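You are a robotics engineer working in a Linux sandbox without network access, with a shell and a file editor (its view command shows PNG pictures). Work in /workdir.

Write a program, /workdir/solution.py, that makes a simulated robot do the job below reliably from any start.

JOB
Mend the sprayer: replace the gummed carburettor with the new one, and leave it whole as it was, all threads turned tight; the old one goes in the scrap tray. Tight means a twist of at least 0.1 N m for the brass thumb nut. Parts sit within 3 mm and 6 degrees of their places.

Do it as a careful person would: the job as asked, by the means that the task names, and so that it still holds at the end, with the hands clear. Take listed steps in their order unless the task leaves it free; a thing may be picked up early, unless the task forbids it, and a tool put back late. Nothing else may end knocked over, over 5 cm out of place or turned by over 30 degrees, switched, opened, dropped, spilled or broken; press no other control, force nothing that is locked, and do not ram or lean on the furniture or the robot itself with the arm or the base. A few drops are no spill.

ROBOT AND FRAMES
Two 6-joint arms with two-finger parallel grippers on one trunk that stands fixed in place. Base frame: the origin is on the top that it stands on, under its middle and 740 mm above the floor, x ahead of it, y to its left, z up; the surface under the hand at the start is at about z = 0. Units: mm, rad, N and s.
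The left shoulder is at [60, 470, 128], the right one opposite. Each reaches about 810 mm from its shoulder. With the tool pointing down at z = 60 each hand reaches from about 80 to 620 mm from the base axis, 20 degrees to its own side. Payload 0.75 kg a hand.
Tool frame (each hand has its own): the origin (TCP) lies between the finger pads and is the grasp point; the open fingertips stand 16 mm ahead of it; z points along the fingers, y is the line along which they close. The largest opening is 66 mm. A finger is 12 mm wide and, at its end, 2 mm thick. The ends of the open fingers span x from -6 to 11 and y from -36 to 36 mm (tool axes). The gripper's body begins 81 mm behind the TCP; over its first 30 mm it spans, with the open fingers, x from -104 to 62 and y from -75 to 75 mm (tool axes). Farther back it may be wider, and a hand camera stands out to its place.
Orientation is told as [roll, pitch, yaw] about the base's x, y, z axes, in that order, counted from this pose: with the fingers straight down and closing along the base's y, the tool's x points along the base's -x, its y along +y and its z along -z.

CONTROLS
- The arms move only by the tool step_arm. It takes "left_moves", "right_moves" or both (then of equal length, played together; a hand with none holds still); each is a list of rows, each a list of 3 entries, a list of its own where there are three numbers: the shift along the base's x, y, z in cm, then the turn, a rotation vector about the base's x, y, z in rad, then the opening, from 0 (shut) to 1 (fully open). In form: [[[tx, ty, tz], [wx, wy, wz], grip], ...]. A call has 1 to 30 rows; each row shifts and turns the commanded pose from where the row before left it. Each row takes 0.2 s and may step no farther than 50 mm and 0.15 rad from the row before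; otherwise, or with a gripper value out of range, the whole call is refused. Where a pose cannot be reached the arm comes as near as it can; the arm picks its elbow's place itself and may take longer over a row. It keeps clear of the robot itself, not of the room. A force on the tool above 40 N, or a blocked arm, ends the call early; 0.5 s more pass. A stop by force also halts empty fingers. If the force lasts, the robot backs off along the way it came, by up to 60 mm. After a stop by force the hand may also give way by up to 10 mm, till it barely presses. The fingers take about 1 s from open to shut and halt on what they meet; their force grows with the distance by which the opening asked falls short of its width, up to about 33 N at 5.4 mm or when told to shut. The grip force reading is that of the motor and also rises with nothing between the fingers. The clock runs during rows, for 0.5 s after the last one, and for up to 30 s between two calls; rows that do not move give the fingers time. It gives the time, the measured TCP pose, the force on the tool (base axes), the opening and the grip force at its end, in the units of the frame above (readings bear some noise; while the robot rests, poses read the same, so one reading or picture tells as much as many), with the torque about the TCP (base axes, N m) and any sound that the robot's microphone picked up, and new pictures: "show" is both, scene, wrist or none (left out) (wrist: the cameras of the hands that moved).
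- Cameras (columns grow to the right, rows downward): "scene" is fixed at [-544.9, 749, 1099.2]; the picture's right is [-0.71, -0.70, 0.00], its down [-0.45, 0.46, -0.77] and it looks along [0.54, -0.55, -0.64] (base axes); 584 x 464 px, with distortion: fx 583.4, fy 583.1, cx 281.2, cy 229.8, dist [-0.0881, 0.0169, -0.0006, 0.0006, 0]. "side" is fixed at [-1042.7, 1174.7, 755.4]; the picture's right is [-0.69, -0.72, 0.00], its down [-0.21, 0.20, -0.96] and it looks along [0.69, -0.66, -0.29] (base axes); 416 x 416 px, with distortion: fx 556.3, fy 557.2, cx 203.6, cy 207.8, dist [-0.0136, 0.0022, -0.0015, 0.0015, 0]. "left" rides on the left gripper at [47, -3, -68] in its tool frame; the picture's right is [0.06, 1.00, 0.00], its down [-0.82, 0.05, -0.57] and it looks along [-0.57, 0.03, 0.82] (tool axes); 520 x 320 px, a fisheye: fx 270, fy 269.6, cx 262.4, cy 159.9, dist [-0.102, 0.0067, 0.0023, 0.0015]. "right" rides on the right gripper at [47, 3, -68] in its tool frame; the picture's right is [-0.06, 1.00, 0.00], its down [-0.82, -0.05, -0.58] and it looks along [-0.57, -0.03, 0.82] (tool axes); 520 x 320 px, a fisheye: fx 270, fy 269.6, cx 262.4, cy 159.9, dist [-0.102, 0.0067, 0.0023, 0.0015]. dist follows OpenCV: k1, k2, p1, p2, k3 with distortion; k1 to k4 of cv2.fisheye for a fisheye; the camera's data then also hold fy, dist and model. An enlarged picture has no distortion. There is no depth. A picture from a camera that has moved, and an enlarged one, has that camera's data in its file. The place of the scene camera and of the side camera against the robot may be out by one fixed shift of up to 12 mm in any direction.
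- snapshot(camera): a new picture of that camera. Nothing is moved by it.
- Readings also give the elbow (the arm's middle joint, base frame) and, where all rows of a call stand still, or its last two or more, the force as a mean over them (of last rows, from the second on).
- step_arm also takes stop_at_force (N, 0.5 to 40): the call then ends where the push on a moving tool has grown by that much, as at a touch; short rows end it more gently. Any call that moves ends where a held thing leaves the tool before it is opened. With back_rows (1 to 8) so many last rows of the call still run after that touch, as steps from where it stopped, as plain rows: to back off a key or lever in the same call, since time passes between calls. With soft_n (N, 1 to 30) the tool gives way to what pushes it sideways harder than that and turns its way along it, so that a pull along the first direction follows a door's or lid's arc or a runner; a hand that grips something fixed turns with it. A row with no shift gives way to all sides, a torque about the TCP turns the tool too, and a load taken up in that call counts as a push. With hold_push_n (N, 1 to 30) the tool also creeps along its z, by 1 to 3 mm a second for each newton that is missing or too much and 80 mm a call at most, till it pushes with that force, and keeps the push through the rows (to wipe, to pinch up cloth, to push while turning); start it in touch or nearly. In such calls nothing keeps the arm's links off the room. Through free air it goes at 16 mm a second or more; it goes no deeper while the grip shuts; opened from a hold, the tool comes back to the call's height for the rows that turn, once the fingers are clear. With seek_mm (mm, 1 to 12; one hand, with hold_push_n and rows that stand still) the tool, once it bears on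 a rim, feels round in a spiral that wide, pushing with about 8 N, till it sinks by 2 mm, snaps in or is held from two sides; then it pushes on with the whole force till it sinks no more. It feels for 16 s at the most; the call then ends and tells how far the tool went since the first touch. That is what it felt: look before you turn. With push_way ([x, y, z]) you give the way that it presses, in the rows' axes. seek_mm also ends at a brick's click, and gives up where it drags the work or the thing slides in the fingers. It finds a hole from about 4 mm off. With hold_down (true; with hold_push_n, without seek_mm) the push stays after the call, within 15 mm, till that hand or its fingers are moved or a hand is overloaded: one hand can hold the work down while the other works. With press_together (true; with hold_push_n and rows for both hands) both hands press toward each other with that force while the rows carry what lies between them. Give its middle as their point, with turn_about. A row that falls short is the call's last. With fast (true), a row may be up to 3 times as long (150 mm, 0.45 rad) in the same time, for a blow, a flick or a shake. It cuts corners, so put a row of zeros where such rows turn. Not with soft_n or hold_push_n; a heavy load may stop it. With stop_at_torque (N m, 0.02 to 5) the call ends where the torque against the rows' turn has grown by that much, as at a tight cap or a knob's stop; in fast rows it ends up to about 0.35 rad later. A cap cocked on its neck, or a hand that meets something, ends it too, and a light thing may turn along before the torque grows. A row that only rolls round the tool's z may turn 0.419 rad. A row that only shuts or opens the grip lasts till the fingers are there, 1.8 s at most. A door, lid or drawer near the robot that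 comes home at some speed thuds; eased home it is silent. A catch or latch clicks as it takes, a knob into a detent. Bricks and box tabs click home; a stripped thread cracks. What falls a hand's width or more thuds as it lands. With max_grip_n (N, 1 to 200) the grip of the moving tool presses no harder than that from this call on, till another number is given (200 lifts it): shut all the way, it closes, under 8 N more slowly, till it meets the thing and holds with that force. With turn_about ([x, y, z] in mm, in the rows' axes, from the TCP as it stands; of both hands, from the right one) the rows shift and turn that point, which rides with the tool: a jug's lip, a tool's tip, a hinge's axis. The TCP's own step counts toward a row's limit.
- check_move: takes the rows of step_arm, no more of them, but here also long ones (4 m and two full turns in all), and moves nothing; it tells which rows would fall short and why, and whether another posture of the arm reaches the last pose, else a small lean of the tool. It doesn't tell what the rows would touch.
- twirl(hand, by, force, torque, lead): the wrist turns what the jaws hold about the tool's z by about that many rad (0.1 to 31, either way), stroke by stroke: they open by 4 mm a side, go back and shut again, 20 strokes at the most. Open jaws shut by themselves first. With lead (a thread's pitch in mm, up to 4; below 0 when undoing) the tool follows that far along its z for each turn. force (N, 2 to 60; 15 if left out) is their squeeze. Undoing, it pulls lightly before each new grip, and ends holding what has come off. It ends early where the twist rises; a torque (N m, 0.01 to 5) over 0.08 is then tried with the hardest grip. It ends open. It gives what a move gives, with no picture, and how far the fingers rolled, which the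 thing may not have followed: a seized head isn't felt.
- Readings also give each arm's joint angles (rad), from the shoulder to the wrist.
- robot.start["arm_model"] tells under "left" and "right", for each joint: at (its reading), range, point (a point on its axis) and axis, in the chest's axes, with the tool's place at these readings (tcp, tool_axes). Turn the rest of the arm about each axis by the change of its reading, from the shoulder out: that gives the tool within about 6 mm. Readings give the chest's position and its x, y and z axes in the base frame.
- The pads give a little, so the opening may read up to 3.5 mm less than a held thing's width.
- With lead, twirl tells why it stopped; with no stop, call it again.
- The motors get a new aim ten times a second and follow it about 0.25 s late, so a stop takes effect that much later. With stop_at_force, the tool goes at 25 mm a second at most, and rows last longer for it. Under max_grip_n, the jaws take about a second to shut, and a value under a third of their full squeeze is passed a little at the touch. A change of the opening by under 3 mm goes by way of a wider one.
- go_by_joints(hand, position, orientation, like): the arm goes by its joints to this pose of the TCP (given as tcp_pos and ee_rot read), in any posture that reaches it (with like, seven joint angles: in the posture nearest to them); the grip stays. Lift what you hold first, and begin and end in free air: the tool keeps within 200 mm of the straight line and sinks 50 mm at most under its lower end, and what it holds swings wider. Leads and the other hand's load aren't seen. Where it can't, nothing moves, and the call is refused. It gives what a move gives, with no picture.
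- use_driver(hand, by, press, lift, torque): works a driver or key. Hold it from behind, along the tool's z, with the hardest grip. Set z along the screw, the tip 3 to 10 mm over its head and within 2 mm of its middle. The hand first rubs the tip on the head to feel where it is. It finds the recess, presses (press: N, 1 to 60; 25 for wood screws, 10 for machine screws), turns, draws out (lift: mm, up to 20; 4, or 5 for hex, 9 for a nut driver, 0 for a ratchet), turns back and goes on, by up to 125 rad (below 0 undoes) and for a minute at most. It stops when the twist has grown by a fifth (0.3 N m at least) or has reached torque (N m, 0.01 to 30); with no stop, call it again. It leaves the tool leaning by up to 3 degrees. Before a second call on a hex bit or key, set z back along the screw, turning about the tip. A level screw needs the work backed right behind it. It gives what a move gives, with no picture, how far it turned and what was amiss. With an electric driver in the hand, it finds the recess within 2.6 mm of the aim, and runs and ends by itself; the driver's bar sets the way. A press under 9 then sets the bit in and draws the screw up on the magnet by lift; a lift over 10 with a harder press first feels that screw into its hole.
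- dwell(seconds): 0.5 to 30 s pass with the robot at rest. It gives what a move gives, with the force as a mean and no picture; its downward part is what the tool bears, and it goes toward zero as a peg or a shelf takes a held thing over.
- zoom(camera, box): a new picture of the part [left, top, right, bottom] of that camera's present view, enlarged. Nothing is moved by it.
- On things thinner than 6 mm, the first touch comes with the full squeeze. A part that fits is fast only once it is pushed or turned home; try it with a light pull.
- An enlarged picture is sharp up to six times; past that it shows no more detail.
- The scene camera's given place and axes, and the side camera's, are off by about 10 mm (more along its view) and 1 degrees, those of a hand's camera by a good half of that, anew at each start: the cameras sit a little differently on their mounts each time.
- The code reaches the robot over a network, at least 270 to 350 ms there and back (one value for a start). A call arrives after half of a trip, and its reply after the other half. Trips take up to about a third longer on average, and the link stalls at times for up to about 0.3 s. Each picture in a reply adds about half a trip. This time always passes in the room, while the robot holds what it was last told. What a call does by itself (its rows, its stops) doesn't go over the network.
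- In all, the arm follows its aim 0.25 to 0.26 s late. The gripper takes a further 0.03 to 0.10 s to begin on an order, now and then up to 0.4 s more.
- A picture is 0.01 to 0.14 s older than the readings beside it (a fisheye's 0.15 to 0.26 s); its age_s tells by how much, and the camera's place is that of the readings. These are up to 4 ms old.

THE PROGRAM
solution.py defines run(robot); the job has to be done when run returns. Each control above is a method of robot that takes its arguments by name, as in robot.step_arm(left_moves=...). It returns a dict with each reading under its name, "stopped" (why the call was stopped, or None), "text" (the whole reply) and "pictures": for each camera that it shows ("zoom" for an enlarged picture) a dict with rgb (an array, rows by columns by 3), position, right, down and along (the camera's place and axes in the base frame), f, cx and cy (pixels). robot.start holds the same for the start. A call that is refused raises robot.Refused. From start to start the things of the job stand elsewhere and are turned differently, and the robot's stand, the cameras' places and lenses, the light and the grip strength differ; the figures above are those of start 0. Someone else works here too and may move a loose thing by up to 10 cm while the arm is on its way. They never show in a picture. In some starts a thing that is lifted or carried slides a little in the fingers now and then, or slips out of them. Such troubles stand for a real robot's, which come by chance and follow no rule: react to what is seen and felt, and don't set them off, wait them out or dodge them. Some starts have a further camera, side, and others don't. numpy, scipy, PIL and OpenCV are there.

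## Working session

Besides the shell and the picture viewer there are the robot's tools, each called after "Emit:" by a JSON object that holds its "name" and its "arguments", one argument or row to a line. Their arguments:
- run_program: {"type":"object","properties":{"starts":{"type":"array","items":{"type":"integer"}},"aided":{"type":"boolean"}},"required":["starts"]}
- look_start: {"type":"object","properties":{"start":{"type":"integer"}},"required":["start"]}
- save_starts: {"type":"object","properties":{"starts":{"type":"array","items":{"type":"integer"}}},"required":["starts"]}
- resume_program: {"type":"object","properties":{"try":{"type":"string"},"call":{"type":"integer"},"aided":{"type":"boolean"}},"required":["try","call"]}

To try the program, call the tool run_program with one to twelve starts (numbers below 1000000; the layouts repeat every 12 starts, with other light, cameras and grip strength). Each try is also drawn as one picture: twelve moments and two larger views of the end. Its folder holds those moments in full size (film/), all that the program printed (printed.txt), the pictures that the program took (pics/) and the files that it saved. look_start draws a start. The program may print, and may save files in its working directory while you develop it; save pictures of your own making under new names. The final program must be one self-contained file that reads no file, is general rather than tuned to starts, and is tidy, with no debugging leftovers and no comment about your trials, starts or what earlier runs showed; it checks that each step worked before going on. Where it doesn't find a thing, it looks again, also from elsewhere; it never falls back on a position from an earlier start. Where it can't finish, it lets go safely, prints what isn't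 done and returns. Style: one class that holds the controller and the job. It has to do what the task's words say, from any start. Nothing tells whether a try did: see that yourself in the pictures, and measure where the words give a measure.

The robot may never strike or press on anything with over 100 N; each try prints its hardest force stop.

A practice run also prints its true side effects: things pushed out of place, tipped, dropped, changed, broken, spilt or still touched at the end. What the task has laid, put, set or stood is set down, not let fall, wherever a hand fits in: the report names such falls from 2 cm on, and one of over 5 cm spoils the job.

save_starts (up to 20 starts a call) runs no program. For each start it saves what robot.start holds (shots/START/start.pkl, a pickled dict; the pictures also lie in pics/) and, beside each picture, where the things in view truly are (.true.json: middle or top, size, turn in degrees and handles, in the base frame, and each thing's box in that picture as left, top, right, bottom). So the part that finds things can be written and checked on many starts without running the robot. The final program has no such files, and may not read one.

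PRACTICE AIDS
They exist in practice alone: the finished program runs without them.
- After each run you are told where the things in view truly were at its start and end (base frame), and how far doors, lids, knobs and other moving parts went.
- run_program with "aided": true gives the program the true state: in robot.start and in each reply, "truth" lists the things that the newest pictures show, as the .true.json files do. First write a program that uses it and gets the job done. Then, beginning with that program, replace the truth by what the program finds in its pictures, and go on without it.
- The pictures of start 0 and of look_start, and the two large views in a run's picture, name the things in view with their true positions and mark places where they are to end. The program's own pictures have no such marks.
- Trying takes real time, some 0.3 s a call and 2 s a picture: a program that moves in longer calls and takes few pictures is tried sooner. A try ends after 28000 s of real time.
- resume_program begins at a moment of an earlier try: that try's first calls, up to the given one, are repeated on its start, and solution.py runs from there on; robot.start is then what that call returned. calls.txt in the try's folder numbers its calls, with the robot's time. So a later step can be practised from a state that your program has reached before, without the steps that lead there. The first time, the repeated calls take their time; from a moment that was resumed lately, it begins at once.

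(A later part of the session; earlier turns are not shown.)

Emit:
{"name": "run_program", "arguments": {
  "starts": [100,106]
}}

```text
start 100: the program ran to its end; ended at 809 s after 352 calls; force stops 0; side effects: none; picture: runs/023_start100/film.png
truly, at the start (base frame, mm): new carburettor middle [208.0, -155.0, 16.0], turned -162.0 degrees; cream filter housing middle [145.0, -40.0, 178.0], turned -90.0 degrees; black filter cover middle [145.0, -40.0, 194.0], turned -90.0 degrees; brass thumb nut middle [145.0, -18.0, 211.0], turned -90.0 degrees; brass thumb nut middle [145.0, -62.0, 211.0], turned -90.0 degrees; gummed carburettor middle [140.0, -40.0, 157.0], turned -90.0 degrees; scrap tray top [39.0, -201.0, 4.0], turned -112.0 degrees
truly, at the end (base frame, mm): new carburettor middle [140.0, -41.0, 157.0], turned -90.0 degrees; cream filter housing middle [145.0, -40.0, 178.0], turned -89.0 degrees; black filter cover middle [146.0, -41.0, 194.0], turned -90.0 degrees; brass thumb nut middle [145.0, -18.0, 211.0], turned 113.0 degrees; brass thumb nut middle [145.0, -62.0, 211.0], turned 24.0 degrees; gummed carburettor middle [31.0, -200.0, 19.0], turned -79.0 degrees; scrap tray top [39.0, -201.0, 4.0], turned -112.0 degrees; carburettor leaflet middle [402.0, 81.0, 133.0], turned -85.0 degrees
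The sprayer is mended.

start 106: the program ran to its end; ended at 1666 s after 945 calls; force stops 0; side effects: none; picture: runs/023_start106/film.png
truly, at the start (base frame, mm): new carburettor middle [38.0, 120.0, 15.0], turned -140.0 degrees; cream filter housing middle [145.0, 60.0, 178.0], turned -90.0 degrees; yellow filter foam middle [145.0, 60.0, 186.0], turned -90.0 degrees; black filter cover middle [145.0, 60.0, 194.0], turned -90.0 degrees; brass thumb nut middle [145.0, 82.0, 211.0], turned -90.0 degrees; brass thumb nut middle [145.0, 38.0, 211.0], turned -90.0 degrees; gummed carburettor middle [141.0, 60.0, 157.0], turned -90.0 degrees; scrap tray top [44.0, -165.0, 4.0], turned 147.0 degrees; carburettor leaflet middle [351.0, 72.0, 133.0], turned -89.0 degrees
truly, at the end (base frame, mm): new carburettor middle [140.0, 61.0, 157.0], turned -90.0 degrees; cream filter housing middle [153.0, 287.0, 6.0], turned -61.0 degrees; yellow filter foam middle [153.0, 287.0, 15.0], turned -61.0 degrees; black filter cover middle [145.0, 61.0, 173.0], turned -90.0 degrees; brass thumb nut middle [117.0, 211.0, 8.0], turned 76.0 degrees; brass thumb nut middle [-22.0, 222.0, 8.0], turned -13.0 degrees; gummed carburettor middle [41.0, -163.0, 19.0], turned 151.0 degrees; scrap tray top [44.0, -165.0, 4.0], turned 147.0 degrees; carburettor leaflet middle [351.0, 72.0, 133.0], turned -89.0 degrees
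Trying to refit the air filter: the air filter is not seen on its seat
Trying to refit the air filter: the air filter cannot be got hold of
Trying to refit the air filter: the air filter cannot be got hold of
Trying to refit the air filter: the air filter cannot be got hold of
Trying to refit the air filter: the air filter cannot be got hold of
Trying to refit the air filter: the air filter cannot be got hold of
Not done: refit the air filter; tighten the first nut; tighten the second nut
```

Emit:
{"name": "run_program", "arguments": {
  "starts": [108,101]
}}

```text
start 108: the program ran to its end; ended at 873 s after 400 calls; force stops 0; side effects: none; picture: runs/024_start108/film.png
truly, at the start (base frame, mm): new carburettor middle [179.0, -92.0, 15.0], turned -15.0 degrees; cream filter housing middle [145.0, 60.0, 178.0], turned -90.0 degrees; black filter cover middle [145.0, 60.0, 194.0], turned -90.0 degrees; brass thumb nut middle [145.0, 82.0, 211.0], turned -90.0 degrees; brass thumb nut middle [145.0, 38.0, 211.0], turned -90.0 degrees; gummed carburettor middle [141.0, 60.0, 157.0], turned -90.0 degrees; scrap tray top [37.0, -207.0, 4.0], turned 124.0 degrees; carburettor leaflet middle [435.0, 63.0, 133.0], turned -80.0 degrees; scrap tray middle [37.0, -207.0, 12.0], turned 124.0 degrees
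truly, at the end (base frame, mm): new carburettor middle [141.0, 61.0, 157.0], turned -91.0 degrees; cream filter housing middle [145.0, 61.0, 178.0], turned -91.0 degrees; yellow filter foam middle [145.0, 61.0, 186.0], turned -91.0 degrees; black filter cover middle [145.0, 61.0, 194.0], turned -91.0 degrees; brass thumb nut middle [145.0, 82.0, 211.0], turned 56.0 degrees; brass thumb nut middle [145.0, 38.0, 211.0], turned 131.0 degrees; gummed carburettor middle [29.0, -202.0, 19.0], turned 152.0 degrees; scrap tray top [37.0, -207.0, 4.0], turned 124.0 degrees; carburettor leaflet middle [435.0, 63.0, 133.0], turned -80.0 degrees
The sprayer is mended.

start 101: the program ran to its end; ended at 1267 s after 723 calls; force stops 0; side effects: none; picture: runs/024_start101/film.png
truly, at the start (base frame, mm): new carburettor middle [-3.0, -147.0, 15.0], turned -36.0 degrees; cream filter housing middle [145.0, -40.0, 178.0], turned -90.0 degrees; black filter cover middle [145.0, -40.0, 194.0], turned -90.0 degrees; brass thumb nut middle [145.0, -18.0, 211.0], turned -90.0 degrees; brass thumb nut middle [145.0, -62.0, 211.0], turned -90.0 degrees; gummed carburettor middle [141.0, -40.0, 157.0], turned -90.0 degrees; scrap tray top [142.0, -291.0, 4.0], turned -101.0 degrees; scrap tray middle [142.0, -291.0, 12.0], turned -101.0 degrees
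truly, at the end (base frame, mm): new carburettor middle [140.0, -41.0, 157.0], turned -90.0 degrees; cream filter housing middle [342.0, -279.0, 6.0], turned 121.0 degrees; yellow filter foam middle [340.0, -280.0, 15.0], turned 121.0 degrees; black filter cover middle [-41.0, -311.0, 10.0], turned -59.0 degrees; brass thumb nut middle [280.0, -220.0, 8.0], turned -42.0 degrees; brass thumb nut middle [296.0, -341.0, 8.0], turned -38.0 degrees; gummed carburettor middle [136.0, -282.0, 19.0], turned -103.0 degrees; scrap tray top [142.0, -291.0, 4.0], turned -101.0 degrees; scrap tray middle [142.0, -291.0, 12.0], turned -101.0 degrees
Trying to take off the air filter: something is in the way under the air filter
Trying to take off the air filter: something is in the way under the air filter
Trying to take off the air filter: something is in the way under the air filter
Trying to take off the air filter: something is in the way under the air filter
Trying to refit the air filter: the air filter cannot be got hold of
Trying to refit the air filter: the air filter cannot be got hold of
Trying to refit the air filter: the air filter cannot be got hold of
Trying to refit the air filter: the air filter cannot be got hold of
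Trying to refit the air filter: the air filter cannot be got hold of
Trying to refit the air filter: the air filter cannot be got hold of
Not done: refit the air filter; tighten the first nut; tighten the second nut
```

```bash
cd /workdir; f(){ cut -c1-150 | tr -s ' ' | sed 's/t=[0-9]* //'; }; awk '/== take off the air/{p=1} /== put the gummed/{p=0} p' runs/023_start106/trace.txt | f;  awk '/== refit the air/{p=1} /RECOVER/{p=0} p' runs/023_start106/trace.txt | f
```

```text
== take off the air filter calls 113 real 270
114 l follow n=27 [146.1 55.1 265.4] [ -0.4 2.1 -90.3] F [ 0.7 -6.7 5.8] Mz 0.0 o 66.1 g 0.0 
 fit 16 inspect 0.89 doubt 0.5 [0. 0.2 0.5] [-0. 0. 0.]
116 l close_in.go n=2 [146.8 57.5 225.1] [ -0.2 1.4 -90.1] F [ 3.2 -15.5 5.7] Mz 0.0 o 66.1 g 0.1 
117 l aim n=5 [148.5 59.9 222.9] [ -0.1 -0.1 -90.2] F [ 3.3 -15.1 4.9] Mz 0.0 o 66.1 g 0.0 
118 l aim n=5 [148.5 59.3 226.7] [ -0.1 -0.4 -90.2] F [ 1.7 -12.6 4.9] Mz 0.01 o 66.1 g 0.0 
119 l aim n=5 [147.5 59.1 226.5] [ 0.2 -0.3 -89.7] F [ 3.1 -9.9 4.8] Mz -0.01 o 66.1 g 0.1 
120 l close_in n=11 [146.7 59.9 193.7] [ 0.2 -0.1 -89.8] F [ 2.5 -11.4 3.2] Mz -0.03 o 66.1 g 0.1 
121 l close_in n=1 [146.7 59.6 193.4] [ 0.2 -0.3 -89.8] F [ 2.4 -9.9 2. ] Mz -0.06 o 66.1 g 0.1 
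122 l grasp n=1 [146.8 59.4 193.3] [ 0.2 -0.7 -89.8] F [ 2.5 -13.3 5.9] Mz 0.05 o 55.2 g 32.9 
123 l take_off n=11 [146.7 61.2 248.1] [ 0.2 -0.6 -89.6] F [-2.9 11.6 -7.2] Mz -0.04 o 55.2 g 32.9 
124 l take_off.rise n=1 [146.8 61.2 266.6] [ 0.3 -0.6 -89.6] F [-2.8 11.7 -8.3] Mz -0.01 o 55.2 g 33.3 
 fit 17 check_hold 0.82 doubt 0.4 [-0.1 -0.4 0.8] [ 0.1 -0.5 0.2]
 held [ 2.9 0.2 20.4] [0.1 0.1 0.1]
126 l follow n=16 [162.4 284.7 129. ] [ 0.4 -1. -60.2] F [ 1. -0.5 3.5] Mz -0.04 o 55.2 g 33.3 
 fit 18 check_hold 0.80 doubt 0.1 [ 0. -0.1 -0.1] [-0.2 -0.1 -0.1]
 held [ 2.9 0.1 20.5] [0.3 0. 0.2]
128 l set_down.go n=4 [163.8 284.6 62.3] [ 0.4 -0.2 -59.8] F [ 1.5 -1. 3.9] Mz -0.06 o 55.2 g 33.3 
129 l aim n=5 [164.3 284.2 55.3] [ 0.4 -0.2 -59.6] F [ 0.2 -0.9 4.6] Mz -0.05 o 55.2 g 32.5 
130 l lower n=7 [164.1 283.6 27.9] [ 0.3 -0.2 -59.7] F [-0.1 -1.5 4.1] Mz -0.06 o 55.2 g 32.7 
131 l lower n=17 [164.4 282.7 21.2] [ 0.3 -0.3 -59.8] F [ 3.6 -4. 0.4] Mz -0.05 o 54.8 g 32.0 row 8 (left hand): the force on the tool chan
132 l release n=1 [164.8 282.8 21.3] [ 0.3 -0.3 -59.8] F [-0.3 2.8 0.6] Mz -0.03 o 66.0 g 0.1 
133 l set_down.rise n=4 [163.2 287.2 114.4] [ 0.4 1. -59.5] F [ 0.3 -0.4 -6.4] Mz 0.0 o 66.0 g 0.0 
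== refit the air filter calls 202 real 426
203 l follow n=17 [165.6 282.7 129.1] [ -1.1 -0.1 -59.9] F [-0.1 -0.7 4.8] Mz -0.07 o 66.1 g 0.1 
 search 1 other 0.72 [158.1 282.7 0. 120. ] 0.2s
 fit 32 measure 0.86 doubt 0.8 [-2. -0.2 -0.9] [ 0. -0.1 -0.5]
205 l pick_up.go n=4 [159. 281.6 65.6] [ -0.4 0.1 -60.1] F [0.9 0.6 3.7] Mz 0.03 o 66.1 g 0.0 
 fit 33 measure 0.83 doubt 1.3 [ 0.4 0.6 -0.9] [-0. 0.1 0.2]
207 l close_in.go n=1 [159.9 280.5 59.6] [ 0.1 -0.3 -60.2] F [ 0.8 -0.2 5.6] Mz 0.05 o 66.1 g 0.0 
208 l aim n=5 [159.4 281.1 52.3] [ 0.1 0. -60.2] F [-0.8 -1. 4.5] Mz -0.03 o 66.1 g 0.1 
209 l close_in n=10 [159.7 280.1 24.1] [ 0. -0.1 -60.3] F [ 0.6 -1.6 4.5] Mz -0.05 o 66.1 g 0.0 
210 l close_in n=2 [159.7 279.9 19.8] [ 0. -0.1 -60.3] F [ 0.9 -0.7 5. ] Mz -0.05 o 66.1 g 0.1 
211 l grasp n=1 [159.4 280.3 19.2] [ 0.1 0. -60.3] F [-1.3 1.5 1.8] Mz -0.04 o 55.7 g 32.8 
212 l pick_up.rise n=3 [157.2 284.9 37.8] [ 0.1 1.5 -60.3] F [ 0.9 0. -7.6] Mz 0.01 o 55.1 g 31.2 
213 l pick_up.rise n=3 [158. 283.6 98.1] [ 0.2 1.5 -60.1] F [ 0.7 0. -6.6] Mz 0.02 o 55.1 g 30.9 
 fit 34 check_hold 0.42 doubt 2.5 [ 0.6 -0.5 -2.7] [-0.1 -2.3 -0.7]
 held [ 2.9 0.5 19.2] [ 0.1 -0. -0.2]
215 l follow n=18 [148.8 55.5 273.9] [ -0.1 -0.7 -89.9] F [ 1.3 -2.4 4.8] Mz 0.03 o 55.1 g 31.4 
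 fit 35 check_hold 0.39 doubt 4.7 [ 0.4 1.3 -2. ] [-0. -2.6 -0.3]
 held [ 2.9 0.5 19.2] [ 0.1 -0. -0.2]
217 l aim n=7 [143.7 55.7 226.9] [ -0.1 1. -90.7] F [ 3.3 -15.3 4.3] Mz -0.05 o 55.1 g 30.9 
218 l aim n=6 [143.6 58.3 236.5] [ 0.1 0.1 -90.3] F [ 3.6 -15.3 4.1] Mz -0.01 o 55.1 g 31.4 
219 l aim n=5 [144.6 58.4 236.4] [ 0.1 0.1 -90.3] F [ 3.1 -14.2 6.2] Mz 0.0 o 55.1 g 31.3 
220 l lower n=13 [144.7 59.1 220.1] [ 0.1 0.1 -90.4] F [ 2.8 -15.2 3.9] Mz 0.02 o 55.1 g 31.1 
221 l lower n=6 [145.8 59.3 200.1] [ 0.2 -0.2 -90.4] F [ 4.1 -15.4 3.7] Mz 0.01 o 55.1 g 31.4 
222 l lower n=18 [145.4 59.6 188.9] [ 0.5 -1.9 -90.4] F [ 0.1 0. -3.1] Mz -0.02 o 55.1 g 30.9 row 18 (left hand): the force on the tool cha
 fit 36 check_hold 0.38 doubt 6.1 [-0.1 0.8 -1.2] [-0.1 -3.5 1.9]
 held [ 2.9 0.5 19.2] [ 0.1 -0. -0.2]
224 l release n=1 [144.9 62.6 188.9] [ 0.4 -0.9 -90.3] F [-1. 4.6 -2.3] Mz 0.04 o 66.0 g 0.0 
225 l slide_on.rise n=3 [145. 63.1 249.6] [ 0.4 -0.8 -90.1] F [-1.9 12. -6.4] Mz 0.02 o 66.0 g 0.1 
 fit 37 inspect 0.34 doubt 6.9 [-1.4 0.6 -0.4] [0. 0. 0.2]
```

```bash
cd /workdir; f(){ cut -c1-190 | tr -s ' ' | sed 's/t=[0-9]* //'; }; awk '/== take off the air/{p=1} /RECOVER/{p=0} p' runs/024_start101/trace.txt | f
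```

```text
== take off the air filter calls 110 real 235
111 r follow n=14 [147.2 -37.1 267. ] [-0.8 2.2 89.6] F [ -1.5 -13.8 -7.5] Mz -0.02 o 66.1 g 0.1 
 fit 16 inspect 0.91 doubt 0.9 [ 0.4 0.4 -0.1] [ 0. 0. -0.2]
113 r close_in.go n=2 [144.8 -33.1 223.6] [-0.1 1.3 89. ] F [ 3.9 16.2 5.7] Mz 0.03 o 66.1 g 0.1 
114 r aim n=5 [142.2 -36.4 222.8] [ 0.2 -0.1 89.5] F [ 3.3 15.8 4.7] Mz 0.02 o 66.1 g 0.1 
115 r aim n=5 [142.2 -35.8 226.5] [ 0.1 -0.4 89.5] F [ 2. 14.2 4.7] Mz -0.01 o 66.1 g 0.1 
116 r aim n=5 [142.4 -37.2 223.1] [ 0.1 0. 89.1] F [ 2.7 14.6 5.3] Mz 0.01 o 66.1 g 0.1 
117 r close_in n=10 [142.5 -38.1 193.9] [ 0.1 0.2 88.9] F [ 3.4 16.2 3.2] Mz 0.04 o 66.1 g 0.1 
118 r close_in n=1 [142.5 -37.8 193.7] [ 0.1 0. 88.9] F [ 2.7 13.8 3.8] Mz -0.02 o 66.1 g 0.0 
119 r close_in n=1 [142.4 -38.2 190.6] [ 0.1 0.2 88.9] F [ 3.4 15.5 3.9] Mz -0.03 o 66.1 g 0.0 
120 r grasp n=1 [142.9 -38.3 190.8] [-0. 0.2 88.9] F [ 2.7 11.9 2.2] Mz 0.04 o 55.2 g 28.1 
121 r take_off n=11 [142.7 -39.4 247.4] [-0.1 -0.6 89. ] F [-2.4 -9.2 -6.7] Mz -0.05 o 55.2 g 27.9 
122 r take_off.rise n=1 [142.3 -40.7 267.2] [-0.1 -0.9 89. ] F [ -2.7 -13. -8. ] Mz -0.02 o 55.2 g 28.1 
 fit 17 check_hold 0.89 doubt 0.5 [-0.1 -0.3 1. ] [-0.4 0.2 -0.3]
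 held [ 1.2 -0. 17.8] [ 0.4 0.3 180. ]
124 r follow n=23 [ 414.4 -294.7 124.1] [ -1.1 -0.3 -29.8] F [ 1. -0.2 3.1] Mz 0.0 o 55.1 g 27.0 
 fit 18 check_hold 0.68 doubt 4.1 [ 0.3 0.3 -1.5] [ 1.6 -0.8 0.1]
 held [ 1.5 -0.3 19.3] [ -1.2 -0.4 179.9]
126 r set_down.go n=4 [ 413.6 -293.3 62. ] [ 1. -0.6 -30. ] F [0.1 0.6 4.2] Mz 0.05 o 55.1 g 27.4 
127 r aim n=5 [ 413.4 -296.7 54.5] [ 1.1 -0.6 -30.2] F [0.4 0.1 4.9] Mz 0.03 o 55.1 g 26.9 
128 r lower n=8 [ 413.9 -297.5 27.4] [ 1.2 -0.6 -30.3] F [2. 1.6 7.8] Mz -0.02 o 55.1 g 26.9 
129 r lower n=17 [ 414.3 -297.3 27. ] [ 1.6 -0.4 -30.4] F [-2.6 -1. 2.1] Mz 0.03 o 55.1 g 27.3 row 4 (right hand): the force on the tool changed by as much as 
130 r lower n=17 [ 414.9 -296.8 27.3] [ 1.7 -0.5 -30.3] F [-2.3 -0.7 0.4] Mz 0.1 o 55.1 g 27.1 row 5 (right hand): the force on the tool changed by as much as 
```

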